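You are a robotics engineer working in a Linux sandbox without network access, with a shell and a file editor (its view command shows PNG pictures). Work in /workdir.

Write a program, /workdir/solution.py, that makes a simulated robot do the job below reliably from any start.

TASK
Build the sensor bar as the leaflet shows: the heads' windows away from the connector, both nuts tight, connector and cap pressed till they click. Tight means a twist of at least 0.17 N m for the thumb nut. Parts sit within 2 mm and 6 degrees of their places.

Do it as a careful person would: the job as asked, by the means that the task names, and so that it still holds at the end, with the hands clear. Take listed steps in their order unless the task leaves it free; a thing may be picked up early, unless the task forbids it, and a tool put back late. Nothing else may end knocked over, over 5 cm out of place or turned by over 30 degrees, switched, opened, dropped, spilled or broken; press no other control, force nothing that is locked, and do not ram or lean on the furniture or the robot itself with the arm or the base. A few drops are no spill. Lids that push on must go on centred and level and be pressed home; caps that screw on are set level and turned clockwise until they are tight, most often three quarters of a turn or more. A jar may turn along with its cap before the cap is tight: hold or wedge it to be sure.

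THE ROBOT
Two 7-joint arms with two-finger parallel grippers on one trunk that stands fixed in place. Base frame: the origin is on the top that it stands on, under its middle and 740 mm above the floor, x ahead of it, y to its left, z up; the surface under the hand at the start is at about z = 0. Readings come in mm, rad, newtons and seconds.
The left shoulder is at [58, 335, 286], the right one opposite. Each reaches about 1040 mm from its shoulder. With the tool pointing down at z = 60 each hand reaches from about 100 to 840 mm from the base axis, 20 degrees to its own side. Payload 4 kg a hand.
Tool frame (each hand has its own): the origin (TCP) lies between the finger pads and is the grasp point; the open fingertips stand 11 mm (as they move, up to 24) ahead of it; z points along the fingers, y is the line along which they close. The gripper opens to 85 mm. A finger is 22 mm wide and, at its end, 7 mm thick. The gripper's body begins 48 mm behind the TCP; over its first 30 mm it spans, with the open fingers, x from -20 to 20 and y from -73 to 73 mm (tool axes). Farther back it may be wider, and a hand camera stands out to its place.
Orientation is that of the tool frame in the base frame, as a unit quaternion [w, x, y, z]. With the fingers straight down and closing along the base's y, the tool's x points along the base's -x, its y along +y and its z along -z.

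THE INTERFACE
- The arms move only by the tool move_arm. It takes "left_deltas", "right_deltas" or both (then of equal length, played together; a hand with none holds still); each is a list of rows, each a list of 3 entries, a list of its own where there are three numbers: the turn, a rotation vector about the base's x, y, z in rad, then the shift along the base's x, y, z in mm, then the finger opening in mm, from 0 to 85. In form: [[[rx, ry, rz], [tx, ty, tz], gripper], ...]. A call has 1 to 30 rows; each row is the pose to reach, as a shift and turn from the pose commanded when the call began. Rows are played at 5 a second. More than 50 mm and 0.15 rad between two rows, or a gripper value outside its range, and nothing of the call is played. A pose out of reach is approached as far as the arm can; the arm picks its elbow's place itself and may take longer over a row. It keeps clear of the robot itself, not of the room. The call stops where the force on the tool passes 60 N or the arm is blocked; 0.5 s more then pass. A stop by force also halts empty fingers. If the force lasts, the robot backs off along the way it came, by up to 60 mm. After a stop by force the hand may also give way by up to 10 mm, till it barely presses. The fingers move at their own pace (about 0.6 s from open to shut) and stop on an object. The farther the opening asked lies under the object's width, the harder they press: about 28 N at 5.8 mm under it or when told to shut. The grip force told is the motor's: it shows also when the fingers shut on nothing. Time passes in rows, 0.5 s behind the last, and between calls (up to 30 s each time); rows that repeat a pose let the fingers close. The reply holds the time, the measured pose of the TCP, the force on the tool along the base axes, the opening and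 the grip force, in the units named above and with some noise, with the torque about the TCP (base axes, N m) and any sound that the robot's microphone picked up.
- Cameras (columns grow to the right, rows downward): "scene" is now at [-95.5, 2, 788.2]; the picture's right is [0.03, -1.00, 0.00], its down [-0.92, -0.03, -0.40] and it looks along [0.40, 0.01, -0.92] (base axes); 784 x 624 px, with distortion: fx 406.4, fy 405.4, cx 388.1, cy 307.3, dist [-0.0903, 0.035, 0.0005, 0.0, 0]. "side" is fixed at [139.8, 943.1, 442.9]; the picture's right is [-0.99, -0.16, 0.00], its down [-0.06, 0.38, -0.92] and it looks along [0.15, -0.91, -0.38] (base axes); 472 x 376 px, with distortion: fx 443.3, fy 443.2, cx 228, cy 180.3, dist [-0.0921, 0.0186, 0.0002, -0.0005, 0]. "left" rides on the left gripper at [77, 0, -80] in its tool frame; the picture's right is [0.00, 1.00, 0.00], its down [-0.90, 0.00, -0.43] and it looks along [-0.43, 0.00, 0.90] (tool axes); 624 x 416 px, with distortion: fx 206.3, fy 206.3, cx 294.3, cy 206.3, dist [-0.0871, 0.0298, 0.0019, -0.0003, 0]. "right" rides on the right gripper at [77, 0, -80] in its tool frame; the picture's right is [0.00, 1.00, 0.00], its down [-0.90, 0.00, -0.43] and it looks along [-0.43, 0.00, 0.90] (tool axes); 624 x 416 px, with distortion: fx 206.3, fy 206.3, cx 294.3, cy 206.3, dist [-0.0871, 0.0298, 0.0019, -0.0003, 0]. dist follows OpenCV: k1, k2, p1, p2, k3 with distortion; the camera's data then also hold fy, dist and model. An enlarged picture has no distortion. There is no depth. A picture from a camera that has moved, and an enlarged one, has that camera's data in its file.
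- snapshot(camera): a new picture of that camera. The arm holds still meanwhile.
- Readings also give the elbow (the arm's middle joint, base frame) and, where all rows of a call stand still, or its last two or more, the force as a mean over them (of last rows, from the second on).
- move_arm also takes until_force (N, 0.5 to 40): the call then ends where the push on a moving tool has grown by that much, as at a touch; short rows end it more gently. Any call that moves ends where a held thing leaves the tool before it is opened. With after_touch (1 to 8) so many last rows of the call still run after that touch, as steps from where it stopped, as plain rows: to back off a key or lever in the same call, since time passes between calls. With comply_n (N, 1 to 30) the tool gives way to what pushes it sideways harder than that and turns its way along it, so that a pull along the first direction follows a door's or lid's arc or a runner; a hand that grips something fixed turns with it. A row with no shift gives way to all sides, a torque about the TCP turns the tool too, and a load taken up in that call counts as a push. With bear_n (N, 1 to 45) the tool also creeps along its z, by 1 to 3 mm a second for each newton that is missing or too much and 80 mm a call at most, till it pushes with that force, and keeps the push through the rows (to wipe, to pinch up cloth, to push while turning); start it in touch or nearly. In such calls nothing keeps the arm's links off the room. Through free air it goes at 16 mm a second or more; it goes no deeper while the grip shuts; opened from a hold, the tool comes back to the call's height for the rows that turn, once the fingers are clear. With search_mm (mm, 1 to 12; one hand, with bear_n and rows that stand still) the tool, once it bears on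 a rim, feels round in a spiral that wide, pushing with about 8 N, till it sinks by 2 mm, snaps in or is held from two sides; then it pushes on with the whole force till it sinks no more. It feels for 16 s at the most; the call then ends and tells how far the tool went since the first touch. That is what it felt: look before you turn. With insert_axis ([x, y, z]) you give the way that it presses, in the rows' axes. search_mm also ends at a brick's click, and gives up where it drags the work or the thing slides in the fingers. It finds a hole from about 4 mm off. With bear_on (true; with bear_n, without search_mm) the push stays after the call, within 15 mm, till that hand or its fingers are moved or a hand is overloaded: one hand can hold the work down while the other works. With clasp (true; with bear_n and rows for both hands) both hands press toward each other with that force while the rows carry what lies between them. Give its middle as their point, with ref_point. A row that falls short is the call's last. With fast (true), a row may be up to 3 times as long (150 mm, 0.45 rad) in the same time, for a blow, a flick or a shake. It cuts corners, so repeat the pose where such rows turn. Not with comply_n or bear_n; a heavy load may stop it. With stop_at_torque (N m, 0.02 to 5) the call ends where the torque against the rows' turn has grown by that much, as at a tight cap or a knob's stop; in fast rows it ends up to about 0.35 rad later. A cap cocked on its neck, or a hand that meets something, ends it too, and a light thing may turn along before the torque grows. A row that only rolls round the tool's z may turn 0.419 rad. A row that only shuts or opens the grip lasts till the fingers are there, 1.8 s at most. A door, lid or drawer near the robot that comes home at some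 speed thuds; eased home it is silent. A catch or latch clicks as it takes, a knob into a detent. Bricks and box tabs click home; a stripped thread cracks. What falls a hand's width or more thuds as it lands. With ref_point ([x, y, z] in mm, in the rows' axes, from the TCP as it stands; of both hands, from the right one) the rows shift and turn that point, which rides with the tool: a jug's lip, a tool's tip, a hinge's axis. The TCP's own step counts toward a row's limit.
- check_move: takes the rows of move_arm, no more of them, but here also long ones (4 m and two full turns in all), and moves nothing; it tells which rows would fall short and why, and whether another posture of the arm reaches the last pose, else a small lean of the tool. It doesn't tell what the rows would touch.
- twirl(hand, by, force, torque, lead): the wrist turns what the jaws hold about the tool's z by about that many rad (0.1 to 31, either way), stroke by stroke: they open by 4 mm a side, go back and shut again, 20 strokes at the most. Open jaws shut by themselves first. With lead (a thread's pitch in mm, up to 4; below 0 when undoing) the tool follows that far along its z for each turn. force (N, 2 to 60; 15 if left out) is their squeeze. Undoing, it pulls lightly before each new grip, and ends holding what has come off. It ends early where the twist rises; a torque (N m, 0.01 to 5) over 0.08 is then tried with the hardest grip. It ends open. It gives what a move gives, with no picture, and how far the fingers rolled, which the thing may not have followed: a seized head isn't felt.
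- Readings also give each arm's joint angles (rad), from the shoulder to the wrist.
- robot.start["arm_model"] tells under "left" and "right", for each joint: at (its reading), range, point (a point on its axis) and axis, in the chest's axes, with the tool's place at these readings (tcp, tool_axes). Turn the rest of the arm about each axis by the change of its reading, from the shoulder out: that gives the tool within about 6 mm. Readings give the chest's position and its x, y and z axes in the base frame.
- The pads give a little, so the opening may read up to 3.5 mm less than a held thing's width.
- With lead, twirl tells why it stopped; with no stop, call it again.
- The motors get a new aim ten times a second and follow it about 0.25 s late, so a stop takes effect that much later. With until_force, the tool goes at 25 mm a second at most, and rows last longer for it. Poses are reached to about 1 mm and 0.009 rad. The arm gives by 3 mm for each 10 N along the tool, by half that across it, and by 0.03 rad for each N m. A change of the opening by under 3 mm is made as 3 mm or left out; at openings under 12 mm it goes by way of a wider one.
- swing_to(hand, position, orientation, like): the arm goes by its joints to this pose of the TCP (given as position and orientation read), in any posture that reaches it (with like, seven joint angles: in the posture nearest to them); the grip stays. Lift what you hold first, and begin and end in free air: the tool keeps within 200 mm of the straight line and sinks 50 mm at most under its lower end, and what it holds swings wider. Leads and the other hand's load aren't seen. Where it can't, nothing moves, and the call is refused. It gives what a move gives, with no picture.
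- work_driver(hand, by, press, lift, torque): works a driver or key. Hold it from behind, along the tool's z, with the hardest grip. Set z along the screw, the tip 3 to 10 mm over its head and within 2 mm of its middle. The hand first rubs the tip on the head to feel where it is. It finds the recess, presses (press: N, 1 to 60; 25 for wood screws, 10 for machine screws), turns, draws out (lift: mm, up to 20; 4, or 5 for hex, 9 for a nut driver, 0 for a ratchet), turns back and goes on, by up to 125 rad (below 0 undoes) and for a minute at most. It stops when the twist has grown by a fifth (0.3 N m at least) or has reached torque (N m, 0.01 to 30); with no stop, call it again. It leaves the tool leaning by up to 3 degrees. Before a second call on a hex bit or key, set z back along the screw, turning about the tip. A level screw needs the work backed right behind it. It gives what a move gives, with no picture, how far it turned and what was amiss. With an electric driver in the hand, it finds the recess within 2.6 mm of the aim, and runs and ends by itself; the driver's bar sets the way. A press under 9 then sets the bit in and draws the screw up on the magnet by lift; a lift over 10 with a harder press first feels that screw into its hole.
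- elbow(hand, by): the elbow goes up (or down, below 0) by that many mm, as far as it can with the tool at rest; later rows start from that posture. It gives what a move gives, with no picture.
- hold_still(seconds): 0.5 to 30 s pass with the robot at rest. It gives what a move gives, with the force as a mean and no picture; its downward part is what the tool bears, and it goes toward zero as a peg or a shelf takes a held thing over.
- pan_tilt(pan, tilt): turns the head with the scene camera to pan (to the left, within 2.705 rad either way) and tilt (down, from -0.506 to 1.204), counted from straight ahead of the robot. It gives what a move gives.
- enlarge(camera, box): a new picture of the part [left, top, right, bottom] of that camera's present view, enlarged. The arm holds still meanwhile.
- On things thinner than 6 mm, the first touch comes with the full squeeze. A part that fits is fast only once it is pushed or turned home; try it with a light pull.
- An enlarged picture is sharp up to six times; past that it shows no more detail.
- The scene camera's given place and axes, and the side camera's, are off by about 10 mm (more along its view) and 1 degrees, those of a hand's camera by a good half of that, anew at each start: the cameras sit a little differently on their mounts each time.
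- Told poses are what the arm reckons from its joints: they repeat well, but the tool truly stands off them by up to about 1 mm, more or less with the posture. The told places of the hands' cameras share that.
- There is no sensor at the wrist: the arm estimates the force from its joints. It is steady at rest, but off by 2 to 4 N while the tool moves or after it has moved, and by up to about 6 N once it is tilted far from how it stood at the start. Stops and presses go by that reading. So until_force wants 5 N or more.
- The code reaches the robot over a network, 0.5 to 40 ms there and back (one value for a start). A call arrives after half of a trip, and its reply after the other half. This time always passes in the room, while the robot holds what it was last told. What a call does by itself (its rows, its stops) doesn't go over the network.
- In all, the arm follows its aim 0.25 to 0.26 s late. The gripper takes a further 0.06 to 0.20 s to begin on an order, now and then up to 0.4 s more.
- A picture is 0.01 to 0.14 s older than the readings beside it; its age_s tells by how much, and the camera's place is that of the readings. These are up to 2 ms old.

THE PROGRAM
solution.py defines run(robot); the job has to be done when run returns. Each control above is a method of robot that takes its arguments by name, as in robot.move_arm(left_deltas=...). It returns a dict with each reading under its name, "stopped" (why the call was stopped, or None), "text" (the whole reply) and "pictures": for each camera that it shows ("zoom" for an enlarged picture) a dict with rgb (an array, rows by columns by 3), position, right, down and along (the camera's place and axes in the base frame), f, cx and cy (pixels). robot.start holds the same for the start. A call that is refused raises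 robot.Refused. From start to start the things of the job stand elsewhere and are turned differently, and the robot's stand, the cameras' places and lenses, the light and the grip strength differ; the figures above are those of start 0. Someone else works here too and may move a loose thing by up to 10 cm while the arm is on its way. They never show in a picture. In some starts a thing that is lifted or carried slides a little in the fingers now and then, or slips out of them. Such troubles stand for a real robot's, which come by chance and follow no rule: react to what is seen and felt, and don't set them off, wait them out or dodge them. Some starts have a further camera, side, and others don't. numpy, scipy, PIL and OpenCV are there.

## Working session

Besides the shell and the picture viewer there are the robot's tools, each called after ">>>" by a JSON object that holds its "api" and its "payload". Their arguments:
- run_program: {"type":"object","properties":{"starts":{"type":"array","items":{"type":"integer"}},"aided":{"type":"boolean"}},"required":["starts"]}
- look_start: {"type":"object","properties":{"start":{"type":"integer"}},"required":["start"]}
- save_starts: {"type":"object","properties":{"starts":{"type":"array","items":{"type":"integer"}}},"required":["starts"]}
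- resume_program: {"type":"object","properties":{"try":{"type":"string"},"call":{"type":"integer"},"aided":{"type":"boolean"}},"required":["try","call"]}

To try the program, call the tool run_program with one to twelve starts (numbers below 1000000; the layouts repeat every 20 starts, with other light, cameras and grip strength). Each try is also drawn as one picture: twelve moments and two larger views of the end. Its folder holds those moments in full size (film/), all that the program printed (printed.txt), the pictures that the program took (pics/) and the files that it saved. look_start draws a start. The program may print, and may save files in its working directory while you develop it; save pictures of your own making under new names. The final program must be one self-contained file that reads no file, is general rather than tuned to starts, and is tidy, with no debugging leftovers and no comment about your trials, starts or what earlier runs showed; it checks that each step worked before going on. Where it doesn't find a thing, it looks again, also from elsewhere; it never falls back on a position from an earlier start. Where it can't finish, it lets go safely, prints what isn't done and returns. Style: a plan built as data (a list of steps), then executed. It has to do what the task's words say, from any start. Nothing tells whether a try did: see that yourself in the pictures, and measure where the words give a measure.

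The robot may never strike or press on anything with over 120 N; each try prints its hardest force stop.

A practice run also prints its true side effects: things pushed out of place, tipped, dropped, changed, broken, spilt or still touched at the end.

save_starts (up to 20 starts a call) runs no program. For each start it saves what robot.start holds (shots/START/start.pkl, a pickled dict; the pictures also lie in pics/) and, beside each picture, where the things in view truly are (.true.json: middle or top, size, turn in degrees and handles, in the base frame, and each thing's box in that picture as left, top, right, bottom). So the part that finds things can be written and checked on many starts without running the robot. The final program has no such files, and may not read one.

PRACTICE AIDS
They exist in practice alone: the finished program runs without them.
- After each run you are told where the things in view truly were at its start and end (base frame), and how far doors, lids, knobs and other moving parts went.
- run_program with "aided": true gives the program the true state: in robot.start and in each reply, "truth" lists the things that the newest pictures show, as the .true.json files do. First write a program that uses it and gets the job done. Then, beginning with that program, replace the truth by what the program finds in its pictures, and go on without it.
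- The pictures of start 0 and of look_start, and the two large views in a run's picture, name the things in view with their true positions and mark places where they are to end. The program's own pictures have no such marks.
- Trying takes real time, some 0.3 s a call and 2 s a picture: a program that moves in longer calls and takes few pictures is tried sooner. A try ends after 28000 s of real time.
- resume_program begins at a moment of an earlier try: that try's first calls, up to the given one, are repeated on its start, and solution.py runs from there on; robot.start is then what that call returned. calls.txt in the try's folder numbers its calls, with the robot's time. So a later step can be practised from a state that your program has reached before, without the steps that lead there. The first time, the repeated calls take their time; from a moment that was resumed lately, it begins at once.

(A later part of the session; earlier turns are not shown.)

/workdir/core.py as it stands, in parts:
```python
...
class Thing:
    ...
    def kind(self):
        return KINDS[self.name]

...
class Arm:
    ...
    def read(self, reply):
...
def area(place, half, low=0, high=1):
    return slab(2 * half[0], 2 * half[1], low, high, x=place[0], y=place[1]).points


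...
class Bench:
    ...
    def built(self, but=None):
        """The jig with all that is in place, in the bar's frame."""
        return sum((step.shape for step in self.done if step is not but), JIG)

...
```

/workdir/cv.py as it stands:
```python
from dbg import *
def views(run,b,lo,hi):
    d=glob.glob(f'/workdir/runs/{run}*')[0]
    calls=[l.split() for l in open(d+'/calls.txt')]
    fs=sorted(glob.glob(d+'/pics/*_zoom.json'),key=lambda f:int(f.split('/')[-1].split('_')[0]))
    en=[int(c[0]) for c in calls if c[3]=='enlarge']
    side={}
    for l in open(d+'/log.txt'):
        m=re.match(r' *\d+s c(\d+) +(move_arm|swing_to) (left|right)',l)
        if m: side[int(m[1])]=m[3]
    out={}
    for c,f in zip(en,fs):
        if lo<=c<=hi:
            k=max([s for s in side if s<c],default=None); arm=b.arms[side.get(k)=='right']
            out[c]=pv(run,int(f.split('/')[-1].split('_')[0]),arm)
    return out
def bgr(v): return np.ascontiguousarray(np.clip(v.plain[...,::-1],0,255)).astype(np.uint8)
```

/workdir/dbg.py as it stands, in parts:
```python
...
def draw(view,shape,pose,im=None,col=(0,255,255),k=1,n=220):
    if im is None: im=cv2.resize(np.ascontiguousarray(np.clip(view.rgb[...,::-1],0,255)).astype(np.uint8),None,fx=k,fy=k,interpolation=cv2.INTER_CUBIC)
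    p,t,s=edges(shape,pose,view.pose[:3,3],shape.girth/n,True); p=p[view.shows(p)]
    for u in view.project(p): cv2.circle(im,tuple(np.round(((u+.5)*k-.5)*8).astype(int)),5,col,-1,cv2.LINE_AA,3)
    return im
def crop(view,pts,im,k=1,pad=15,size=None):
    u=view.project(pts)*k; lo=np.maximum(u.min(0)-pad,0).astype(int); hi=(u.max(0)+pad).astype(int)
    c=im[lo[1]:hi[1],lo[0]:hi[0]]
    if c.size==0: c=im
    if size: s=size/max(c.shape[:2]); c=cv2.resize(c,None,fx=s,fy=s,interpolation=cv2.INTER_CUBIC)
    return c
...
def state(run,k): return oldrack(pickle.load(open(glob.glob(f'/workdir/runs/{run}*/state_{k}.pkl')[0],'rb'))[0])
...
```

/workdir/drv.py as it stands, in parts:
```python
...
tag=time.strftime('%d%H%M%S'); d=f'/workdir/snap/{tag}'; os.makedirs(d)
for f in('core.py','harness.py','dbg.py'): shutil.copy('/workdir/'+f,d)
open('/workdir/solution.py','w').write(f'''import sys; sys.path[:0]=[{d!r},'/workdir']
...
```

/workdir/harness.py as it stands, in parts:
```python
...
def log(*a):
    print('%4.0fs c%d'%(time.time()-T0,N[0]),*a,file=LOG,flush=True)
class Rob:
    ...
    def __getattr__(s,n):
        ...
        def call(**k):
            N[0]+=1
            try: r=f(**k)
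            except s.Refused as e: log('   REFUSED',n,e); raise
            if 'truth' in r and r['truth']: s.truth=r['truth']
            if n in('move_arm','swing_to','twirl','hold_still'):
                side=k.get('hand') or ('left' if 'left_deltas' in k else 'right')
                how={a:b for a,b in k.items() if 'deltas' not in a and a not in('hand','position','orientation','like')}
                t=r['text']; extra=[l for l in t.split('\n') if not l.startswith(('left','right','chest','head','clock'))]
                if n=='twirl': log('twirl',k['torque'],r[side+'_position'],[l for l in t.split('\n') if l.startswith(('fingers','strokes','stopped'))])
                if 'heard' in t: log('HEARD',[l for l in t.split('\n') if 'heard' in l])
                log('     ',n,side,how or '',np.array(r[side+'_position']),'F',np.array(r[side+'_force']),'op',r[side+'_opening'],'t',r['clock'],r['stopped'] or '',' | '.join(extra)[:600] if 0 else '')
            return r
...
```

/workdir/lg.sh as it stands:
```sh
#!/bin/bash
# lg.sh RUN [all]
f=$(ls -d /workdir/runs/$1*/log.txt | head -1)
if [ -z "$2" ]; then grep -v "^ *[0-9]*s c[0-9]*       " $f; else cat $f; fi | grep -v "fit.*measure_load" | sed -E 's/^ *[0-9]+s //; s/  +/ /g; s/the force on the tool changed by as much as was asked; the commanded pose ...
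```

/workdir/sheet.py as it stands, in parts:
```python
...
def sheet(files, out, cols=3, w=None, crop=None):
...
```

>>> {"api": "run_program", "payload": {"starts": [401,406,412,417]}}

```text
start 401: the program ran to its end; ended at 1850 s after 926 calls; force stops 0; side effects: none; picture: runs/038_start401/film.png
truly, at the start (base frame, mm): circuit board middle [317.0, 358.0, 17.0], turned -110.0 degrees; light baffle middle [507.0, 415.0, 12.0], turned -166.0 degrees; cover plate middle [243.0, 389.0, 16.0], turned -110.0 degrees; sensor head middle [180.0, -170.0, 24.0], turned -98.0 degrees; red lens middle [397.0, -53.0, 8.0], turned -117.0 degrees; sensor head middle [173.0, -219.0, 24.0], turned -98.0 degrees; green lens middle [169.0, -77.0, 8.0], turned 89.0 degrees; sensor head middle [165.0, -269.0, 24.0], turned -98.0 degrees; yellow lens middle [469.0, -350.0, 8.0], turned -18.0 degrees; sensor head middle [158.0, -318.0, 24.0], turned -98.0 degrees; purple lens middle [328.0, -436.0, 8.0], turned -130.0 degrees; thumb nut middle [213.0, 92.0, 7.0], turned -139.0 degrees; thumb nut middle [435.0, 57.0, 7.0], turned 10.0 degrees; round connector middle [415.0, -1.0, 10.0], turned -125.0 degrees; connector cap middle [447.0, -240.0, 7.0], turned -8.0 degrees; leaflet middle [598.0, -63.0, 133.0], turned -98.0 degrees
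truly, at the end (base frame, mm): circuit board middle [315.0, 51.0, 24.0], turned -90.0 degrees; light baffle middle [316.0, 65.0, 33.0], turned -90.0 degrees; cover plate middle [243.0, 389.0, 16.0], turned -110.0 degrees; sensor head middle [315.0, 8.0, 31.0], turned -90.0 degrees; red lens middle [316.0, 119.0, 48.0], turned 17.0 degrees; sensor head middle [315.0, 44.0, 31.0], turned -90.0 degrees; green lens middle [316.0, 83.0, 48.0], turned 25.0 degrees; sensor head middle [316.0, 80.0, 31.0], turned -90.0 degrees; yellow lens middle [332.0, -231.0, 8.0], turned -48.0 degrees; sensor head middle [315.0, 116.0, 31.0], turned -90.0 degrees; purple lens middle [328.0, -436.0, 8.0], turned -130.0 degrees; thumb nut middle [213.0, 92.0, 7.0], turned -139.0 degrees; thumb nut middle [435.0, 57.0, 7.0], turned 10.0 degrees; round connector middle [316.0, -45.0, 26.0], turned 146.0 degrees; connector cap middle [447.0, -240.0, 7.0], turned -8.0 degrees
drop board [388. 227. 106.]
Trouble with the board: the board has slipped out of the fingers.
drop head [308.  -9. 108.]
Trouble with the head: the head has slipped out of the fingers.
drop red lens [340.  83.  98.]
Trouble with the red lens: the red lens has slipped out of the fingers.
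drop green lens [225. -37.  81.]
Trouble with the green lens: the green lens has slipped out of the fingers.
drop yellow lens [ 349. -218.   69.]
Trouble with the yellow lens: the yellow lens has slipped out of the fingers.
Trouble with the yellow lens: no hand can get at the yellow lens.
Trouble with the yellow lens: no hand can get at the yellow lens.
Trouble with the yellow lens: no hand can get at the yellow lens.
Trouble with the yellow lens: no hand can get at the yellow lens.
Trouble with the yellow lens: no hand can get at the yellow lens.
Trouble with the yellow lens: no hand can get at the yellow lens.
Trouble with the yellow lens: no hand can get at the yellow lens.
Giving up: the yellow lens has failed 8 times.
Not fitted: yellow lens, purple lens, cover, nut, nut, cap.

start 406: the program ran to its end; ended at 1311 s after 388 calls; force stops 0; side effects: none; picture: runs/038_start406/film.png
truly, at the start (base frame, mm): circuit board middle [353.0, 322.0, 17.0], turned -84.0 degrees; light baffle middle [161.0, 200.0, 12.0], turned 77.0 degrees; cover plate middle [273.0, 318.0, 16.0], turned -84.0 degrees; sensor head middle [254.0, -202.0, 24.0], turned -87.0 degrees; red lens middle [451.0, -16.0, 8.0], turned -169.0 degrees; sensor head middle [257.0, -252.0, 24.0], turned -87.0 degrees; green lens middle [258.0, -31.0, 8.0], turned 119.0 degrees; sensor head middle [260.0, -302.0, 24.0], turned -87.0 degrees; yellow lens middle [438.0, -164.0, 8.0], turned -127.0 degrees; sensor head middle [263.0, -352.0, 24.0], turned -87.0 degrees; purple lens middle [164.0, -207.0, 8.0], turned -166.0 degrees; thumb nut middle [157.0, -71.0, 7.0], turned -71.0 degrees; thumb nut middle [240.0, -78.0, 7.0], turned -145.0 degrees; round connector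 middle [393.0, -36.0, 10.0], turned -55.0 degrees; connector cap middle [361.0, -419.0, 7.0], turned 121.0 degrees; leaflet middle [616.0, -26.0, 133.0], turned -78.0 degrees
truly, at the end (base frame, mm): circuit board middle [314.0, 50.0, 24.0], turned -90.0 degrees; light baffle middle [161.0, 200.0, 12.0], turned 77.0 degrees; cover plate middle [273.0, 318.0, 16.0], turned -84.0 degrees; sensor head middle [254.0, -202.0, 24.0], turned -87.0 degrees; red lens middle [451.0, -16.0, 8.0], turned -169.0 degrees; sensor head middle [306.0, -182.0, 17.0], turned -83.0 degrees; green lens middle [258.0, -31.0, 8.0], turned 119.0 degrees; sensor head middle [314.0, 79.0, 31.0], turned -90.0 degrees; yellow lens middle [438.0, -164.0, 8.0], turned -127.0 degrees; sensor head middle [314.0, 115.0, 31.0], turned -90.0 degrees; purple lens middle [164.0, -207.0, 8.0], turned -166.0 degrees; thumb nut middle [157.0, -71.0, 7.0], turned -71.0 degrees; thumb nut middle [240.0, -78.0, 7.0], turned -145.0 degrees; round connector middle [393.0, -36.0, 10.0], turned -55.0 degrees; connector cap middle [361.0, -419.0, 7.0], turned 121.0 degrees
drop head [ 344. -106.   74.]
Trouble with the head: the head has slipped out of the fingers.
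Trouble with the head: the head isn't where it was.
Trouble with the head: no hand can get at the head.
drop head [ 295. -188.   72.]
Trouble with the head: the head has slipped out of the fingers.
Trouble with the head: the head isn't where it was.
Trouble with the head: the head isn't where it was.
Trouble with the head: the head isn't where it was.
Trouble with the head: the head isn't where it was.
Trouble with the head: the head isn't where it was.
Trouble with the head: the head isn't where it was.
Trouble with the head: the fingers have missed the head.
Giving up: the head has failed 8 times.
Not fitted: head, head, connector, baffle, red lens, green lens, yellow lens, purple lens, cover, nut, nut, cap.

start 412: the program ran to its end; ended at 2724 s after 1159 calls; force stops 0; side effects: none; picture: runs/038_start412/film.png
truly, at the start (base frame, mm): circuit board middle [285.0, 425.0, 17.0], turned -75.0 degrees; light baffle middle [463.0, 507.0, 12.0], turned 131.0 degrees; cover plate middle [206.0, 409.0, 16.0], turned -75.0 degrees; sensor head middle [257.0, -51.0, 24.0], turned -93.0 degrees; red lens middle [192.0, 57.0, 8.0], turned -62.0 degrees; sensor head middle [254.0, -101.0, 24.0], turned -93.0 degrees; green lens middle [195.0, -258.0, 8.0], turned -4.0 degrees; sensor head middle [251.0, -150.0, 24.0], turned -93.0 degrees; yellow lens middle [158.0, -39.0, 8.0], turned 129.0 degrees; sensor head middle [249.0, -200.0, 24.0], turned -93.0 degrees; purple lens middle [370.0, 157.0, 8.0], turned 42.0 degrees; thumb nut middle [432.0, -324.0, 7.0], turned -142.0 degrees; thumb nut middle [257.0, 102.0, 7.0], turned 153.0 degrees; round connector middle [578.0, -139.0, 10.0], turned -31.0 degrees; connector cap middle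 [456.0, -99.0, 7.0], turned 172.0 degrees; small parts rack middle [313.0, -129.0, 10.0], turned -93.0 degrees
truly, at the end (base frame, mm): circuit board middle [315.0, 151.0, 24.0], turned -90.0 degrees; light baffle middle [315.0, 165.0, 33.0], turned 90.0 degrees; cover plate middle [315.0, 165.0, 49.0], turned -90.0 degrees; sensor head middle [315.0, 107.0, 31.0], turned -90.0 degrees; red lens middle [316.0, 219.0, 48.0], turned 121.0 degrees; sensor head middle [315.0, 144.0, 31.0], turned -90.0 degrees; green lens middle [316.0, 183.0, 48.0], turned 61.0 degrees; sensor head middle [315.0, 180.0, 31.0], turned -90.0 degrees; yellow lens middle [315.0, 147.0, 48.0], turned -36.0 degrees; sensor head middle [316.0, 216.0, 31.0], turned -90.0 degrees; purple lens middle [315.0, 111.0, 48.0], turned -80.0 degrees; thumb nut middle [418.0, -104.0, 12.0], turned -67.0 degrees; thumb nut middle [315.0, 247.0, 60.0], turned -147.0 degrees; round connector middle [315.0, 55.0, 27.0], turned 172.0 degrees; connector cap middle [456.0, -99.0, 7.0], turned 172.0 degrees
drop board [344. 377.  65.]
Trouble with the board: the board has slipped out of the fingers.
drop head [355.  -5.  64.]
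Trouble with the head: the head has slipped out of the fingers.
Trouble with the head: the fingers have missed the head.
Trouble with the head: the fingers have missed the head.
Trouble with the head: no hand can get at the head.
Trouble with the head: no hand can get at the head.
drop head [307.  58. 109.]
Trouble with the head: the head has slipped out of the fingers.
drop head [308.  82. 108.]
Trouble with the head: the head has slipped out of the fingers.
drop connector [ 522. -173.   61.]
Trouble with the connector: the connector has slipped out of the fingers.
drop red lens [273. 182. 100.]
Trouble with the red lens: the red lens has slipped out of the fingers.
Trouble with the red lens: the fingers have missed the red lens.
Trouble with the red lens: the right hand stopped short: stopped in row 3 (right hand): the force on the tool changed by as much as was asked; the commanded pose now lies on the row's line, as far along as the tool got.
Trouble with the red lens: the fingers have missed the red lens.
drop green lens [ 312. -119.   68.]
Trouble with the green lens: the green lens has slipped out of the fingers.
drop yellow lens [303. 111. 104.]
Trouble with the yellow lens: the yellow lens has slipped out of the fingers.
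drop purple lens [347. 131.  97.]
Trouble with the purple lens: the purple lens has slipped out of the fingers.
drop nut [ 433. -106.   68.]
Trouble with the nut: the nut has slipped out of the fingers.
Trouble with the nut: no hand can get at the nut.
Trouble with the nut: no hand can get at the nut.
Trouble with the nut: no hand can get at the nut.
Trouble with the nut: no hand can get at the nut.
Trouble with the nut: no hand can get at the nut.
Trouble with the nut: no hand can get at the nut.
Trouble with the nut: no hand can get at the nut.
Giving up: the nut has failed 8 times.
Not fitted: nut, cap.

start 417: the program ran to its end; ended at 510 s after 217 calls; force stops 0; side effects: none; picture: runs/038_start417/film.png
truly, at the start (base frame, mm): circuit board middle [279.0, 330.0, 17.0], turned -92.0 degrees; light baffle middle [534.0, 328.0, 12.0], turned -90.0 degrees; cover plate middle [200.0, 337.0, 16.0], turned -92.0 degrees; sensor head middle [268.0, -180.0, 24.0], turned -99.0 degrees; red lens middle [451.0, -362.0, 8.0], turned -35.0 degrees; sensor head middle [260.0, -229.0, 24.0], turned -99.0 degrees; green lens middle [380.0, 83.0, 8.0], turned -177.0 degrees; sensor head middle [252.0, -278.0, 24.0], turned -99.0 degrees; yellow lens middle [174.0, -380.0, 8.0], turned -84.0 degrees; sensor head middle [244.0, -328.0, 24.0], turned -99.0 degrees; purple lens middle [479.0, -303.0, 8.0], turned -130.0 degrees; thumb nut middle [395.0, 136.0, 7.0], turned 117.0 degrees; thumb nut middle [306.0, -425.0, 7.0], turned 47.0 degrees; round connector middle [220.0, -89.0, 10.0], turned -92.0 degrees; connector cap middle [390.0, -82.0, 7.0], turned 1.0 degrees; leaflet middle [597.0, -1.0, 133.0], turned -96.0 degrees
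truly, at the end (base frame, mm): circuit board middle [316.0, 50.0, 24.0], turned -90.0 degrees; light baffle middle [534.0, 328.0, 12.0], turned -90.0 degrees; cover plate middle [200.0, 337.0, 16.0], turned -92.0 degrees; sensor head middle [268.0, -180.0, 24.0], turned -99.0 degrees; red lens middle [451.0, -362.0, 8.0], turned -35.0 degrees; sensor head middle [260.0, -229.0, 24.0], turned -99.0 degrees; green lens middle [386.0, 84.0, 8.0], turned 150.0 degrees; sensor head middle [252.0, -278.0, 24.0], turned -99.0 degrees; yellow lens middle [174.0, -380.0, 8.0], turned -84.0 degrees; sensor head middle [346.0, 41.0, 19.0], turned -92.0 degrees; purple lens middle [479.0, -303.0, 8.0], turned -130.0 degrees; thumb nut middle [395.0, 136.0, 7.0], turned 117.0 degrees; thumb nut middle [306.0, -425.0, 7.0], turned 47.0 degrees; round connector middle [220.0, -89.0, 10.0], turned -92.0 degrees; connector cap middle [390.0, -82.0, 7.0], turned 1.0 degrees
drop board [371. 125.  94.]
Trouble with the board: the board has slipped out of the fingers.
drop head [347.  34.  79.]
Trouble with the head: the head has slipped out of the fingers.
Trouble with the head: no hand can get at the head.
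Trouble with the head: no hand can get at the head.
Trouble with the head: no hand can get at the head.
Trouble with the head: no hand can get at the head.
Trouble with the head: no hand can get at the head.
Trouble with the head: no hand can get at the head.
Trouble with the head: no hand can get at the head.
Giving up: the head has failed 8 times.
Not fitted: head, head, head, head, connector, baffle, red lens, green lens, yellow lens, purple lens, cover, nut, nut, cap.
```

```bash
cd /workdir; W=140 ./lg.sh 038_start401 | awk '/DROP yellow/{f=1} f' | grep -v "fit .* evidence" | head -24; W=140 ./lg.sh 038_start412 | awk '/DROP nut/{f=1} f' | grep -v "fit .* evidence" | head -22;  W=140 ./lg.sh 038_start417 | awk '/DROP head/{f=1} f' | grep -v "fit .* evidence" | head -22; W=140 ./lg.sh 038_start406 | awk '/DROP head/{f++} f>1' | grep -v "fit .* evidence" | head -40
```

```text
c714 DROP yellow lens [ 348.53 -218.06 69.19]
c716 !! line_up the yellow lens has slipped out of the fingers
c716 !! put_in the yellow lens has slipped out of the fingers
c716 TROUBLE yellow lens the yellow lens has slipped out of the fingers
c716 == saved t716
c716 RECOVER True
c718 STEP 9 yellow lens
c720 search yellow lens [ 336.27 -224.7 8.1 ] yaw 131.4 tilt 90.0
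c722 search tray [ 228.46 -252.58 0. ] yaw -98.3 tilt 0.0
c722 search tray [ 228.54 -252.58 0. ] yaw -98.3 tilt 0.0
c722 update tray 0.43 [ 228.38 -252.37 0. ] yaw -98.3 tilt 0.0
c722 update cap 1.05 [ 447.87 -239.15 0. ] yaw 2.6 tilt 0.0
c722 update yellow lens 1.12 [ 336.27 -224.7 8.1 ] yaw 131.4 tilt 90.0
c723 search yellow lens [ 337.25 -224.73 8.1 ] yaw 132.6 tilt 90.0
c723 fit 278 refine score 0.71 sup 0.86 [-0.14 0.11 0.11] [-0.06 0.07 0.2 ]
c723 fit 279 refine score 0.98 sup 1.19 [-2.44 1.91 -6.41] [-2.65 4.59 1.86]
c723 update yellow lens 0.86 [ 337.25 -224.73 8.1 ] yaw 132.6 tilt 90.0
c723 fit 280 refine score 0.71 sup 0.86 [-0.14 0.11 0.11] [-0.06 0.07 0.2 ]
c723 fit 281 refine score 0.98 sup 1.19 [-2.44 1.91 -6.41] [-2.65 4.59 1.86]
c723 TROUBLE yellow lens no hand can get at the yellow lens
c723 == saved t723
c723 RECOVER True
c725 STEP 9 yellow lens
c727 update cap 0.76 [ 447.87 -239.15 0. ] yaw 2.6 tilt 0.0
c1114 DROP nut [ 432.66 -105.77 67.89]
c1116 !! line_up the nut has slipped out of the fingers
c1116 !! put_in the nut has slipped out of the fingers
c1116 TROUBLE nut the nut has slipped out of the fingers
c1116 == saved t1116
c1116 RECOVER True
c1118 STEP 13 nut
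c1120 search nut [ 423.25 -101.11 11.6 ] yaw 112.9 tilt 90.0
c1122 update tray 0.68 [ 312.51 -129.43 0. ] yaw -93.3 tilt 0.0
c1122 update cap 0.63 [455.91 -99.98 0. ] yaw 5.2 tilt 0.0
c1122 update nut 0.76 [ 423.25 -101.11 11.6 ] yaw 112.9 tilt 90.0
c1123 search nut [ 423.41 -100.6 11.6 ] yaw 113.7 tilt 90.0
c1123 fit 490 refine score 0.85 sup 1.67 [ 0.01 -0.09 -0.12] [-0.03 0.07 -0.03]
c1123 fit 491 refine score 0.62 sup 1.10 [ 0.4 3.12 -6.32] [ 0.43 -2.21 -1.64]
c1123 update nut 1.67 [ 423.41 -100.6 11.6 ] yaw 113.7 tilt 90.0
c1123 fit 492 refine score 0.85 sup 1.67 [ 0.01 -0.09 -0.12] [-0.03 0.07 -0.03]
c1123 fit 493 refine score 0.62 sup 1.10 [ 0.4 3.12 -6.32] [ 0.43 -2.21 -1.64]
c1123 TROUBLE nut no hand can get at the nut
c1123 == saved t1123
c1123 RECOVER True
c1125 STEP 13 nut
c1127 update tray 0.50 [ 312.51 -129.43 0. ] yaw -93.3 tilt 0.0
c151 DROP head [347.05 33.72 79.25]
c153 !! line_up the head has slipped out of the fingers
c153 !! put_in the head has slipped out of the fingers
c153 TROUBLE head the head has slipped out of the fingers
c153 == saved t153
c153 RECOVER True
c155 STEP 1 head
c176 search head [344.16 41.68 29. ] yaw 91.8 tilt 180.0; [328. -56.92 29.5 ] yaw 98.4 tilt 90.0; [203.16 284.03 29.5 ] yaw 61.5 tilt 90.0
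c178 update nut 1.21 [395.69 135.56 0. ] yaw -3.2 tilt 0.0
c178 update cap 0.75 [390.6 -82.31 0. ] yaw -1.3 tilt 0.0
c178 update head 0.57 [344.16 41.68 29. ] yaw 91.8 tilt 180.0
c179 search head [343.99 40.41 19. ] yaw -91.7 tilt 0.0
c179 fit 44 refine score 0.88 sup 1.69 [-0.36 0.02 -0.18] [-0.05 0.04 -0.02]
c179 fit 45 refine score 0.91 sup 1.65 [ 2.81 0.22 -4.43] [-0.09 -0.48 -0.03]
c179 update head 1.69 [343.99 40.41 19. ] yaw -91.7 tilt 0.0
c179 fit 46 refine score 0.88 sup 1.69 [-0.36 0.02 -0.18] [-0.05 0.04 -0.02]
c179 fit 47 refine score 0.91 sup 1.65 [ 2.81 0.22 -4.43] [-0.09 -0.48 -0.03]
c179 TROUBLE head no hand can get at the head
c179 == saved t179
c179 RECOVER True
c181 STEP 1 head
c183 update cap 0.80 [390.6 -82.31 0. ] yaw -1.3 tilt 0.0
c241 DROP head [ 295.38 -188.39 71.98]
c243 !! line_up the head has slipped out of the fingers
c243 !! put_in the head has slipped out of the fingers
c243 TROUBLE head the head has slipped out of the fingers
c243 == saved t243
c243 RECOVER True
c245 STEP 3 head
c247 search head [265.41 -29.39 18.5 ] yaw 136.0 tilt 90.0; [288.1 -38.63 22.5 ] yaw 0.2 tilt 90.0
c249 update connector 0.61 [386.01 -23.41 9.5 ] yaw 35.6 tilt 90.0
c249 update nut 1.33 [157.13 -70.99 0. ] yaw 1.0 tilt 0.0
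c249 search head [262.81 -19.82 18.5 ] yaw -168.3 tilt 90.0
c249 update head 0.69 [262.81 -19.82 18.5 ] yaw -168.3 tilt 90.0
c250 search head [260.83 -17.38 22.5 ] yaw 73.7 tilt 90.0
c250 fit 123 refine score 0.50 sup 0.53 [ 1.49 -0.33 0.02] [-0.02 0.01 -9.64]
c250 fit 124 refine score 0.42 sup 0.45 [0.86 4.28 5.29] [-20.48 -2.37 6.59]
c250 search head [265.97 -20.29 27.39] yaw -85.7 tilt 92.0
c250 update head 0.80 [265.97 -20.29 27.39] yaw -85.7 tilt 92.0
c250 fit 126 refine score 0.53 sup 0.80 [0.01 0.16 0.01] [-0. 0.02 -0.02]
c250 fit 127 refine score 0.54 sup 0.82 [0.06 0.55 1.49] [-0.85 0.03 0.03]
c255 fit 128 refine score 0.22 sup 0.11 [ 1.56 -0.2 -0. ] [-0. -0.02 -9.82]
c255 fit 129 refine score 0.19 sup 0.06 [-0.43 -1.01 -3.3 ] [-5.73 -7.2 3.35]
c255 !! take the head isn't where it was
c255 TROUBLE head the head isn't where it was
c255 == saved t255
c255 RECOVER True
c257 STEP 3 head
c259 update connector 0.49 [386.01 -23.41 9.5 ] yaw 35.6 tilt 90.0
c259 update nut 1.04 [157.13 -70.99 0. ] yaw 1.0 tilt 0.0
c259 update nut 0.87 [239.83 -78.04 0. ] yaw -0.3 tilt 0.0
c259 update green lens 0.96 [258.38 -30.86 0. ] yaw -4.2 tilt 0.0
c259 search head [276.83 -13.17 21.5 ] yaw -90.0 tilt 90.0
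c259 update head 0.55 [276.83 -13.17 21.5 ] yaw -90.0 tilt 90.0
c260 search head 
c260 search head [298.92 -48.98 27.5 ] yaw 90.4 tilt 90.0
c260 fit 138 refine score 0.38 sup 0.52 [-0.37 -0.22 -0.02] [ 0. -0.05 -2.85]
c260 fit 139 refine score 0.00 sup 0.00 [0. 0. 0.] [0. 0. 0.]
c260 search head [298.47 -53.83 28.46] yaw 4.0 tilt 93.7
c260 update head 0.78 [298.47 -53.83 28.46] yaw 4.0 tilt 93.7
c260 fit 141 refine score 0.48 sup 0.78 [0.48 0.29 0.01] [-0.02 -0.01 -0.02]
c260 fit 142 refine score 0.55 sup 0.82 [ 0.63 -0.72 -0.46] [ 9.81 -13.76 -4.87]
```

```bash
cd /workdir && export OMP_NUM_THREADS=1 && cat > t51.py <<'E'
from cv import *
def show(run,st,c,half=45,place=None,size=520,overlay=True):
    b=state(run,st); v=views(run,b,c,c)[c]; t=b.things[0]; place=t.middle if place is None else np.array(place,float)
    im=cv2.resize(bgr(v),None,fx=2,fy=2,interpolation=cv2.INTER_CUBIC)
    if overlay:
        for o in b.things: im=draw(v,o.kind.shape,o.pose,im,k=2,n=500 if o.kind.long else 50,col=(0,255,255) if o is t else (0,0,255))
        im=draw(v,b.built(),b.bar,im,k=2,n=600,col=(0,255,0))
    return crop(v,area(place,(half,half),0,30),im,k=2,size=size)
if __name__=='__main__':
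  sheet([show('038_start401','t723',723),show('038_start412','t1123',1123),show('038_start417','t179',179),show('038_start406','t255',247,120,(290,-120,0)),show('038_start406','t255',250),show('038_start401','t723',722,100)],'v/s.png',3)
E
python3 t51.py
```

```text
Traceback (most recent call last):
  File "/workdir/t51.py", line 10, in <module>
    sheet([show('038_start401','t723',723),show('038_start412','t1123',1123),show('038_start417','t179',179),show('038_start406','t255',247,120,(290,-120,0)),show('038_start406','t255',250),show('038_start401','t723',722,100)],'v/s.png',3)
                                           ~~~~^^^^^^^^^^^^^^^^^^^^^^^^^^^^^
  File "/workdir/t51.py", line 3, in show
    b=state(run,st); v=views(run,b,c,c)[c]; t=b.things[0]; place=t.middle if place is None else np.array(place,float)
                       ~~~~~~~~~~~~~~~~^^^
KeyError: 1123
```

View /workdir/v/s.png

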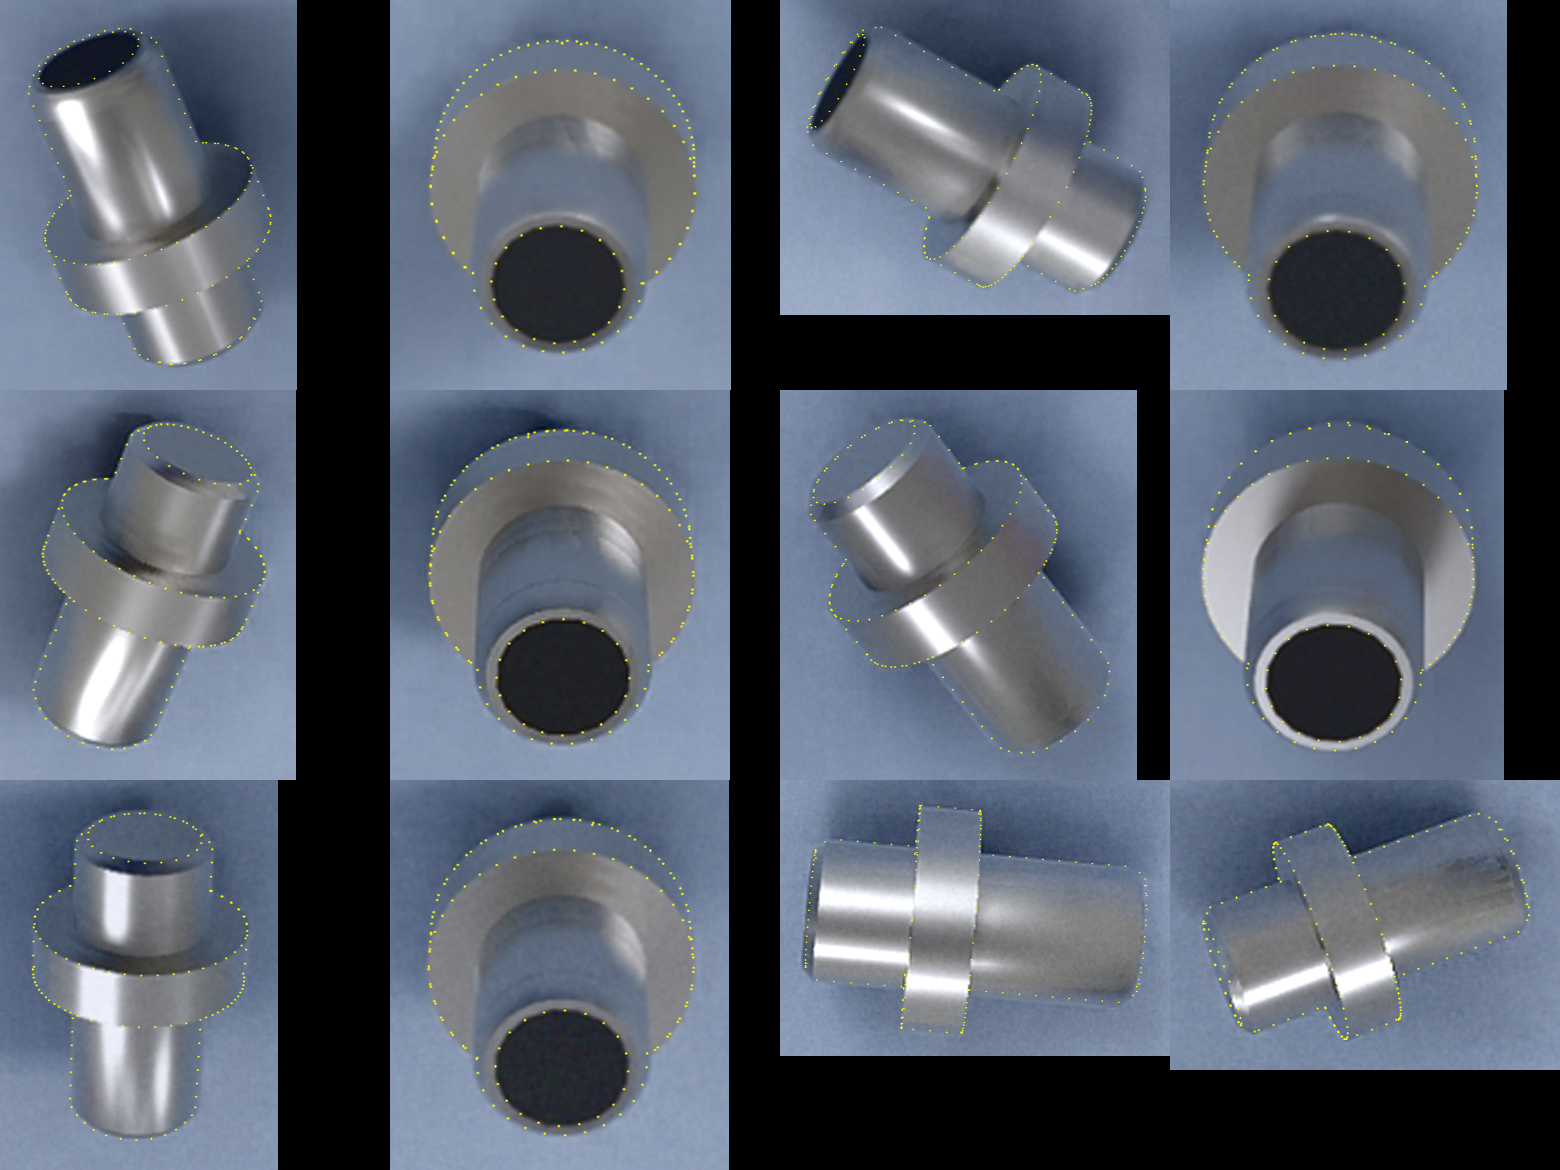

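```bash
cd /workdir && export OMP_NUM_THREADS=1 && grep -c REFUSED runs/038*/log.txt; tail -1 runs/038_start412/calls.txt; tail -1 runs/038_start412/log.txt; ls runs/038_start412/pics | wc -l; ls runs/038_start412/pics | sort -n | tail -2; grep -c enlarge runs/038_start412/calls.txt; grep "^112[0-4] " runs/038_start412/calls.txt
```

```text
runs/038_start401/log.txt:0
runs/038_start406/log.txt:0
runs/038_start412/log.txt:1
runs/038_start417/log.txt:0
1158 2724.3 s swing_to
2412s c1159 END
710
1213_zoom.json
1213_zoom.png
350
1120 2671.4 s swing_to
1121 2671.4 s enlarge
1122 2671.7 s enlarge
1123 2674.9 s move_arm
1124 2675.8 s move_arm
```

```bash
cd /workdir && export OMP_NUM_THREADS=1 && python3 - <<'E'
s=open('cv.py').read()
s=s.replace("    out={}\n","""    for l in open(d+'/log.txt'):
        if 'REFUSED' in l: k=int(l.split()[1][1:]); en=[c+(c>=k) for c in en]
    out={}
""")
open('cv.py','w').write(s)
s=open('harness.py').read()
s=s.replace("log('   REFUSED',n,e); raise","N[0]-=1; log('   refused',n,e); raise")
open('harness.py','w').write(s)
E
python3 t51.py
```

```text
(no output)
```

View /workdir/v/s.png

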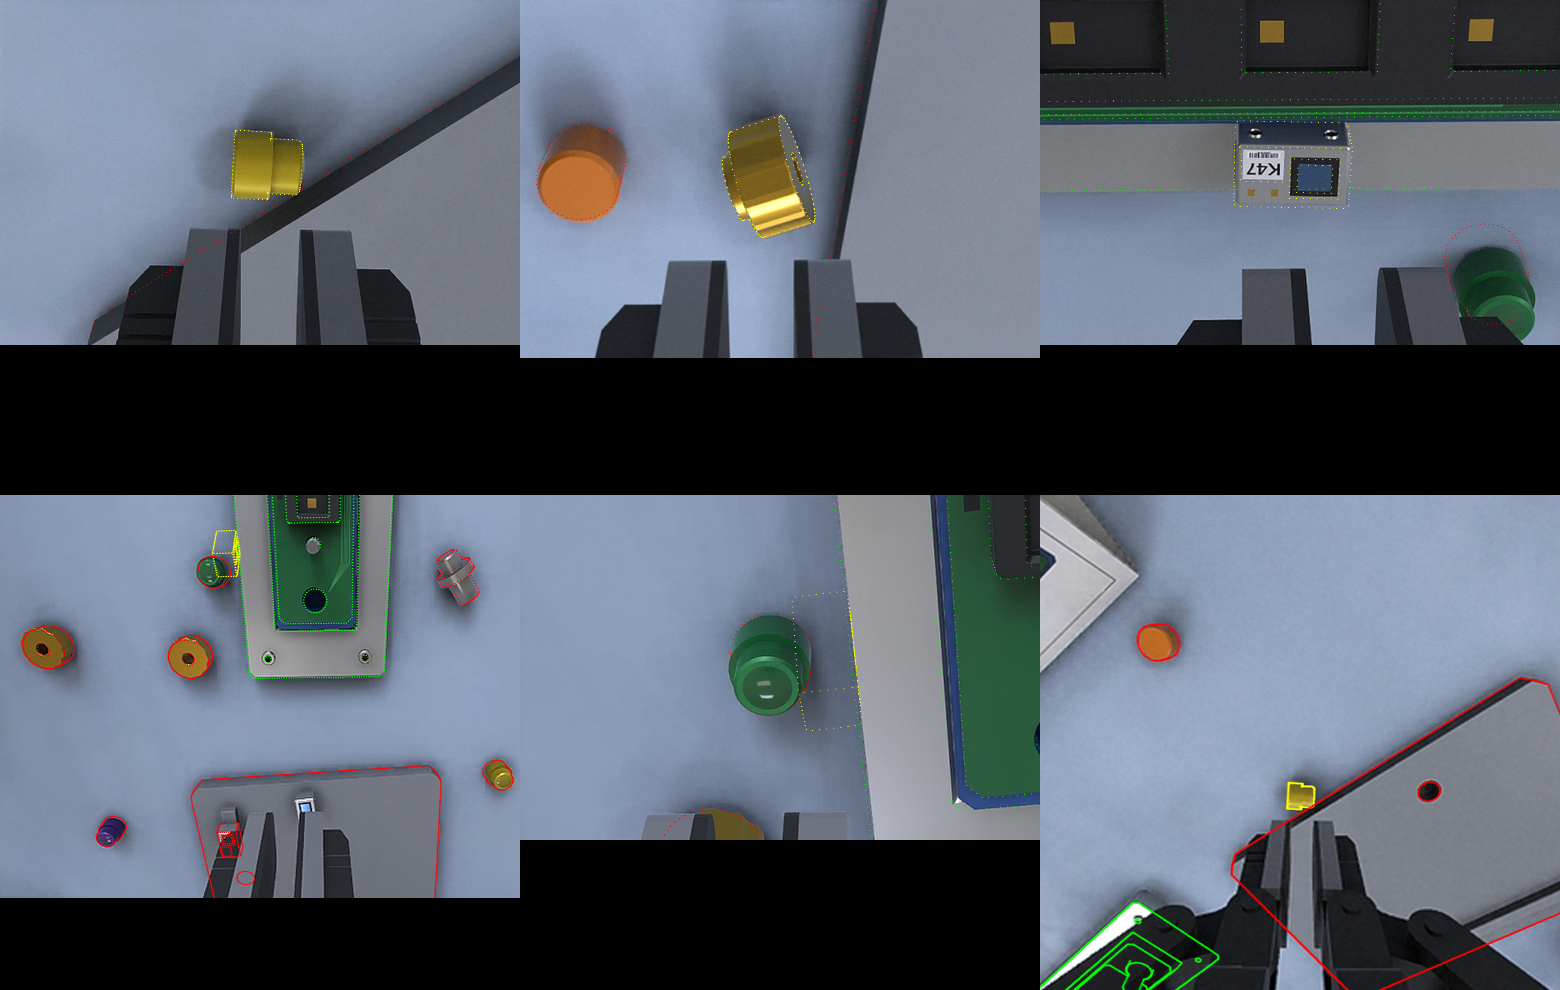

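```bash
cd /workdir && W=130 ./lg.sh 038_start412 | awk '/DROP head/{f++} f==1' | grep "update head\|take\|!!\|TROUBLE\|measure_load\|refine" | grep -v "line_up\|put_in" | head -40; echo; W=130 ./lg.sh 038_start412 | awk '/DROP red/{f=1} /DROP green/{f=0} f' | grep "update red\|take\|TROUBLE\|measure_load" | head -24; echo;  W=130 ./lg.sh 038_start406 | awk '/DROP head/{f++} f==1' | grep "update head\|take\|TROUBLE\|measure_load" | head -24
```

```text
c158 TROUBLE head the head has slipped out of the fingers
c164 update head 0.96 [331.14 132.57 27.5 ] yaw -88.6 tilt 90.0
c165 fit 55 refine score 0.65 sup 0.96 [ 0.01 -0.3 -0.11] [0. 0.05 0.04]
c165 fit 56 refine score 0.69 sup 0.98 [-0.12 -0.88 -3.65] [ 4.01 0.63 -0.09]
c165 update head 0.96 [340.11 137.46 27.5 ] yaw 89.9 tilt 90.0
c165 fit 58 refine score 0.65 sup 0.96 [ 0.01 -0.3 -0.11] [0. 0.05 0.04]
c165 fit 59 refine score 0.69 sup 0.98 [-0.12 -0.88 -3.65] [ 4.01 0.63 -0.09]
c170 fit 60 refine score 0.41 sup 0.50 [ 1.4 0.07 -0.02] [-0. -0.06 -0.05]
c170 fit 61 refine score 0.43 sup 0.53 [-0.04 -0.36 0.28] [-5.88 -0.59 -2.78]
c173 !! take the fingers have missed the head
c173 TROUBLE head the fingers have missed the head
c177 update head 0.64 [337.53 148.34 27.5 ] yaw -94.0 tilt 90.0
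c178 fit 68 refine score 0.65 sup 0.61 [-0.05 -0.05 -0.04] [-0.06 -0.01 -0.03]
c178 fit 69 refine score 0.60 sup 0.62 [-1.51 -1.49 3.38] [-5.95 -8.41 1.54]
c178 update head 0.98 [322.07 181.7 32.02] yaw -91.3 tilt 63.9
c178 fit 71 refine score 0.67 sup 0.98 [-0.46 -0.35 -0.07] [-0. -0. 0.02]
c178 fit 72 refine score 0.64 sup 0.97 [ 1.31 0.16 -2.62] [-3.99 -0.12 -2.01]
c183 fit 73 refine score 0.43 sup 0.60 [ 1.8 -1.79 -0.01] [ 0.01 -0. 0.82]
c183 fit 74 refine score 0.40 sup 0.55 [ 1.06 -0.6 -0.5 ] [-5.41 -5.8 0.51]
c186 !! take the fingers have missed the head
c186 TROUBLE head the fingers have missed the head
c190 update head 0.55 [322.07 181.7 32.02] yaw -91.3 tilt 63.9
c191 fit 79 refine score 0.54 sup 0.54 [2.28 0.37 0. ] [ 0.01 0.01 -12.53]
c191 fit 80 refine score 0.60 sup 0.74 [-0.58 -0.59 3.93] [-4.26 -1.88 10.58]
c191 update head 0.54 [314.76 179.84 32.5 ] yaw -90.1 tilt 90.0
c191 fit 82 refine score 0.54 sup 0.54 [2.28 0.37 0. ] [ 0.01 0.01 -12.53]
c191 fit 83 refine score 0.60 sup 0.74 [-0.58 -0.59 3.93] [-4.26 -1.88 10.58]
c193 update head 0.63 [322.07 181.7 32.02] yaw -91.3 tilt 63.9
c194 fit 89 refine score 0.58 sup 0.75 [-1.26 2.07 -0.1 ] [-0.01 -0.13 0.32]
c194 fit 90 refine score 0.61 sup 0.88 [ 3.47 -3.24 -6.32] [-3.15 -1.66 -1.93]
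c194 update head 0.75 [322.07 181.7 32.02] yaw -91.3 tilt 63.9
c194 fit 92 refine score 0.58 sup 0.75 [-1.26 2.07 -0.1 ] [-0.01 -0.13 0.32]
c194 fit 93 refine score 0.61 sup 0.88 [ 3.47 -3.24 -6.32] [-3.15 -1.66 -1.93]
c194 TROUBLE head no hand can get at the head
c198 update head 0.54 [320.81 183.77 31.91] yaw -91.0 tilt 63.8
c199 fit 98 refine score 0.56 sup 0.72 [ 0.22 1.8 -0.06] [-0.01 -0.15 -0.09]
c199 fit 99 refine score 0.63 sup 0.87 [ 3.9 -3.98 -6.99] [-3.47 -1.8 -1.88]
c199 update head 0.72 [320.81 183.77 31.91] yaw -91.0 tilt 63.8
c199 fit 101 refine score 0.56 sup 0.72 [ 0.22 1.8 -0.06] [-0.01 -0.15 -0.09]
c199 fit 102 refine score 0.63 sup 0.87 [ 3.9 -3.98 -6.99] [-3.47 -1.8 -1.88]

c680 TROUBLE red lens the red lens has slipped out of the fingers
c712 update red lens 0.62 [278.56 188.2 12. ] yaw -3.6 tilt 0.0
c713 update red lens 0.80 [276.03 188.99 12. ] yaw -0.7 tilt 0.0
c721 !! take the fingers have missed the red lens
c721 TROUBLE red lens the fingers have missed the red lens
c725 update red lens 0.54 [276.27 188.67 11.63] yaw 10.3 tilt 0.1
c726 update red lens 0.86 [277.03 188.79 11.62] yaw -3.7 tilt 0.0
c733 !! take the right hand stopped short: stopped in row 3 (right hand): TOUCH
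c733 TROUBLE red lens the right hand stopped short: stopped in row 3 (right hand): TOUCH
c737 update red lens 0.90 [277.03 188.79 11.62] yaw -3.7 tilt 0.0
c738 update red lens 0.92 [280.02 185.6 11.62] yaw 4.4 tilt 0.0
c746 !! take the fingers have missed the red lens
c746 TROUBLE red lens the fingers have missed the red lens
c750 update red lens 0.91 [280.02 185.6 11.62] yaw 4.4 tilt 0.0
c751 update red lens 0.91 [280.14 186.78 11.62] yaw 3.6 tilt 0.0
c759 take red lens right [276.15 186.53 45.18] yaw 3.6 tilt 180.0 w 13.0 op 23.0 cost 1.7
c764 measure_load [ -4.28 -0. -34.98] yaw 0.0 tilt 1.3
c767 measure_load [ -4.59 0.02 -34.55] yaw 0.0 tilt 1.5
c796 take green lens left [ 194.65 -259.58 33.56] yaw 9.6 tilt 180.0 w 13.0 op 23.0 cost -8.9

c149 TROUBLE head the head has slipped out of the fingers
c155 update head 0.70 [369.97 15.44 6.5 ] yaw 91.7 tilt 90.0
c156 update head 0.85 [331.48 45.75 32.66] yaw -94.9 tilt 100.2
c161 !! take the head isn't where it was
c161 TROUBLE head the head isn't where it was
c165 update head 0.87 [331.48 45.75 32.66] yaw -94.9 tilt 100.2
c166 update head 0.94 [324.09 75.02 35.1 ] yaw 13.1 tilt 57.6
c166 TROUBLE head no hand can get at the head
c170 update head 0.74 [324.09 75.02 35.1 ] yaw 13.1 tilt 57.6
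c171 update head 0.68 [314.66 78.69 32.5 ] yaw -89.7 tilt 90.0
c173 update head 0.64 [324.09 75.02 35.1 ] yaw 13.1 tilt 57.6
c174 update head 0.80 [314.59 79.85 32.5 ] yaw 90.5 tilt 90.0
c197 update head 0.98 [ 340.47 -100.01 0. ] yaw -89.9 tilt 0.0
c198 update head 1.55 [ 341.39 -100.93 0. ] yaw -90.1 tilt 0.0
c206 take head right [ 341.38 -104.93 28.96] yaw 89.9 tilt 180.0 w 13.0 op 23.0 cost -6.2
c211 measure_load [ -4.07 0.4 -27.88] yaw 0.0 tilt 0.6
c214 measure_load [ -4.05 0.4 -27.91] yaw 0.0 tilt 0.6
c224 update head 1.27 [ 253.67 -201.87 19. ] yaw -86.6 tilt 0.0
c224 update head 1.15 [ 256.6 -251.81 19. ] yaw -85.9 tilt 0.0
c225 update head 2.08 [ 256.93 -253.03 19. ] yaw -86.8 tilt 0.0
c238 take head left [ 256.93 -253.03 47.96] yaw 93.2 tilt 180.0 w 13.0 op 23.0 cost -8.1
```

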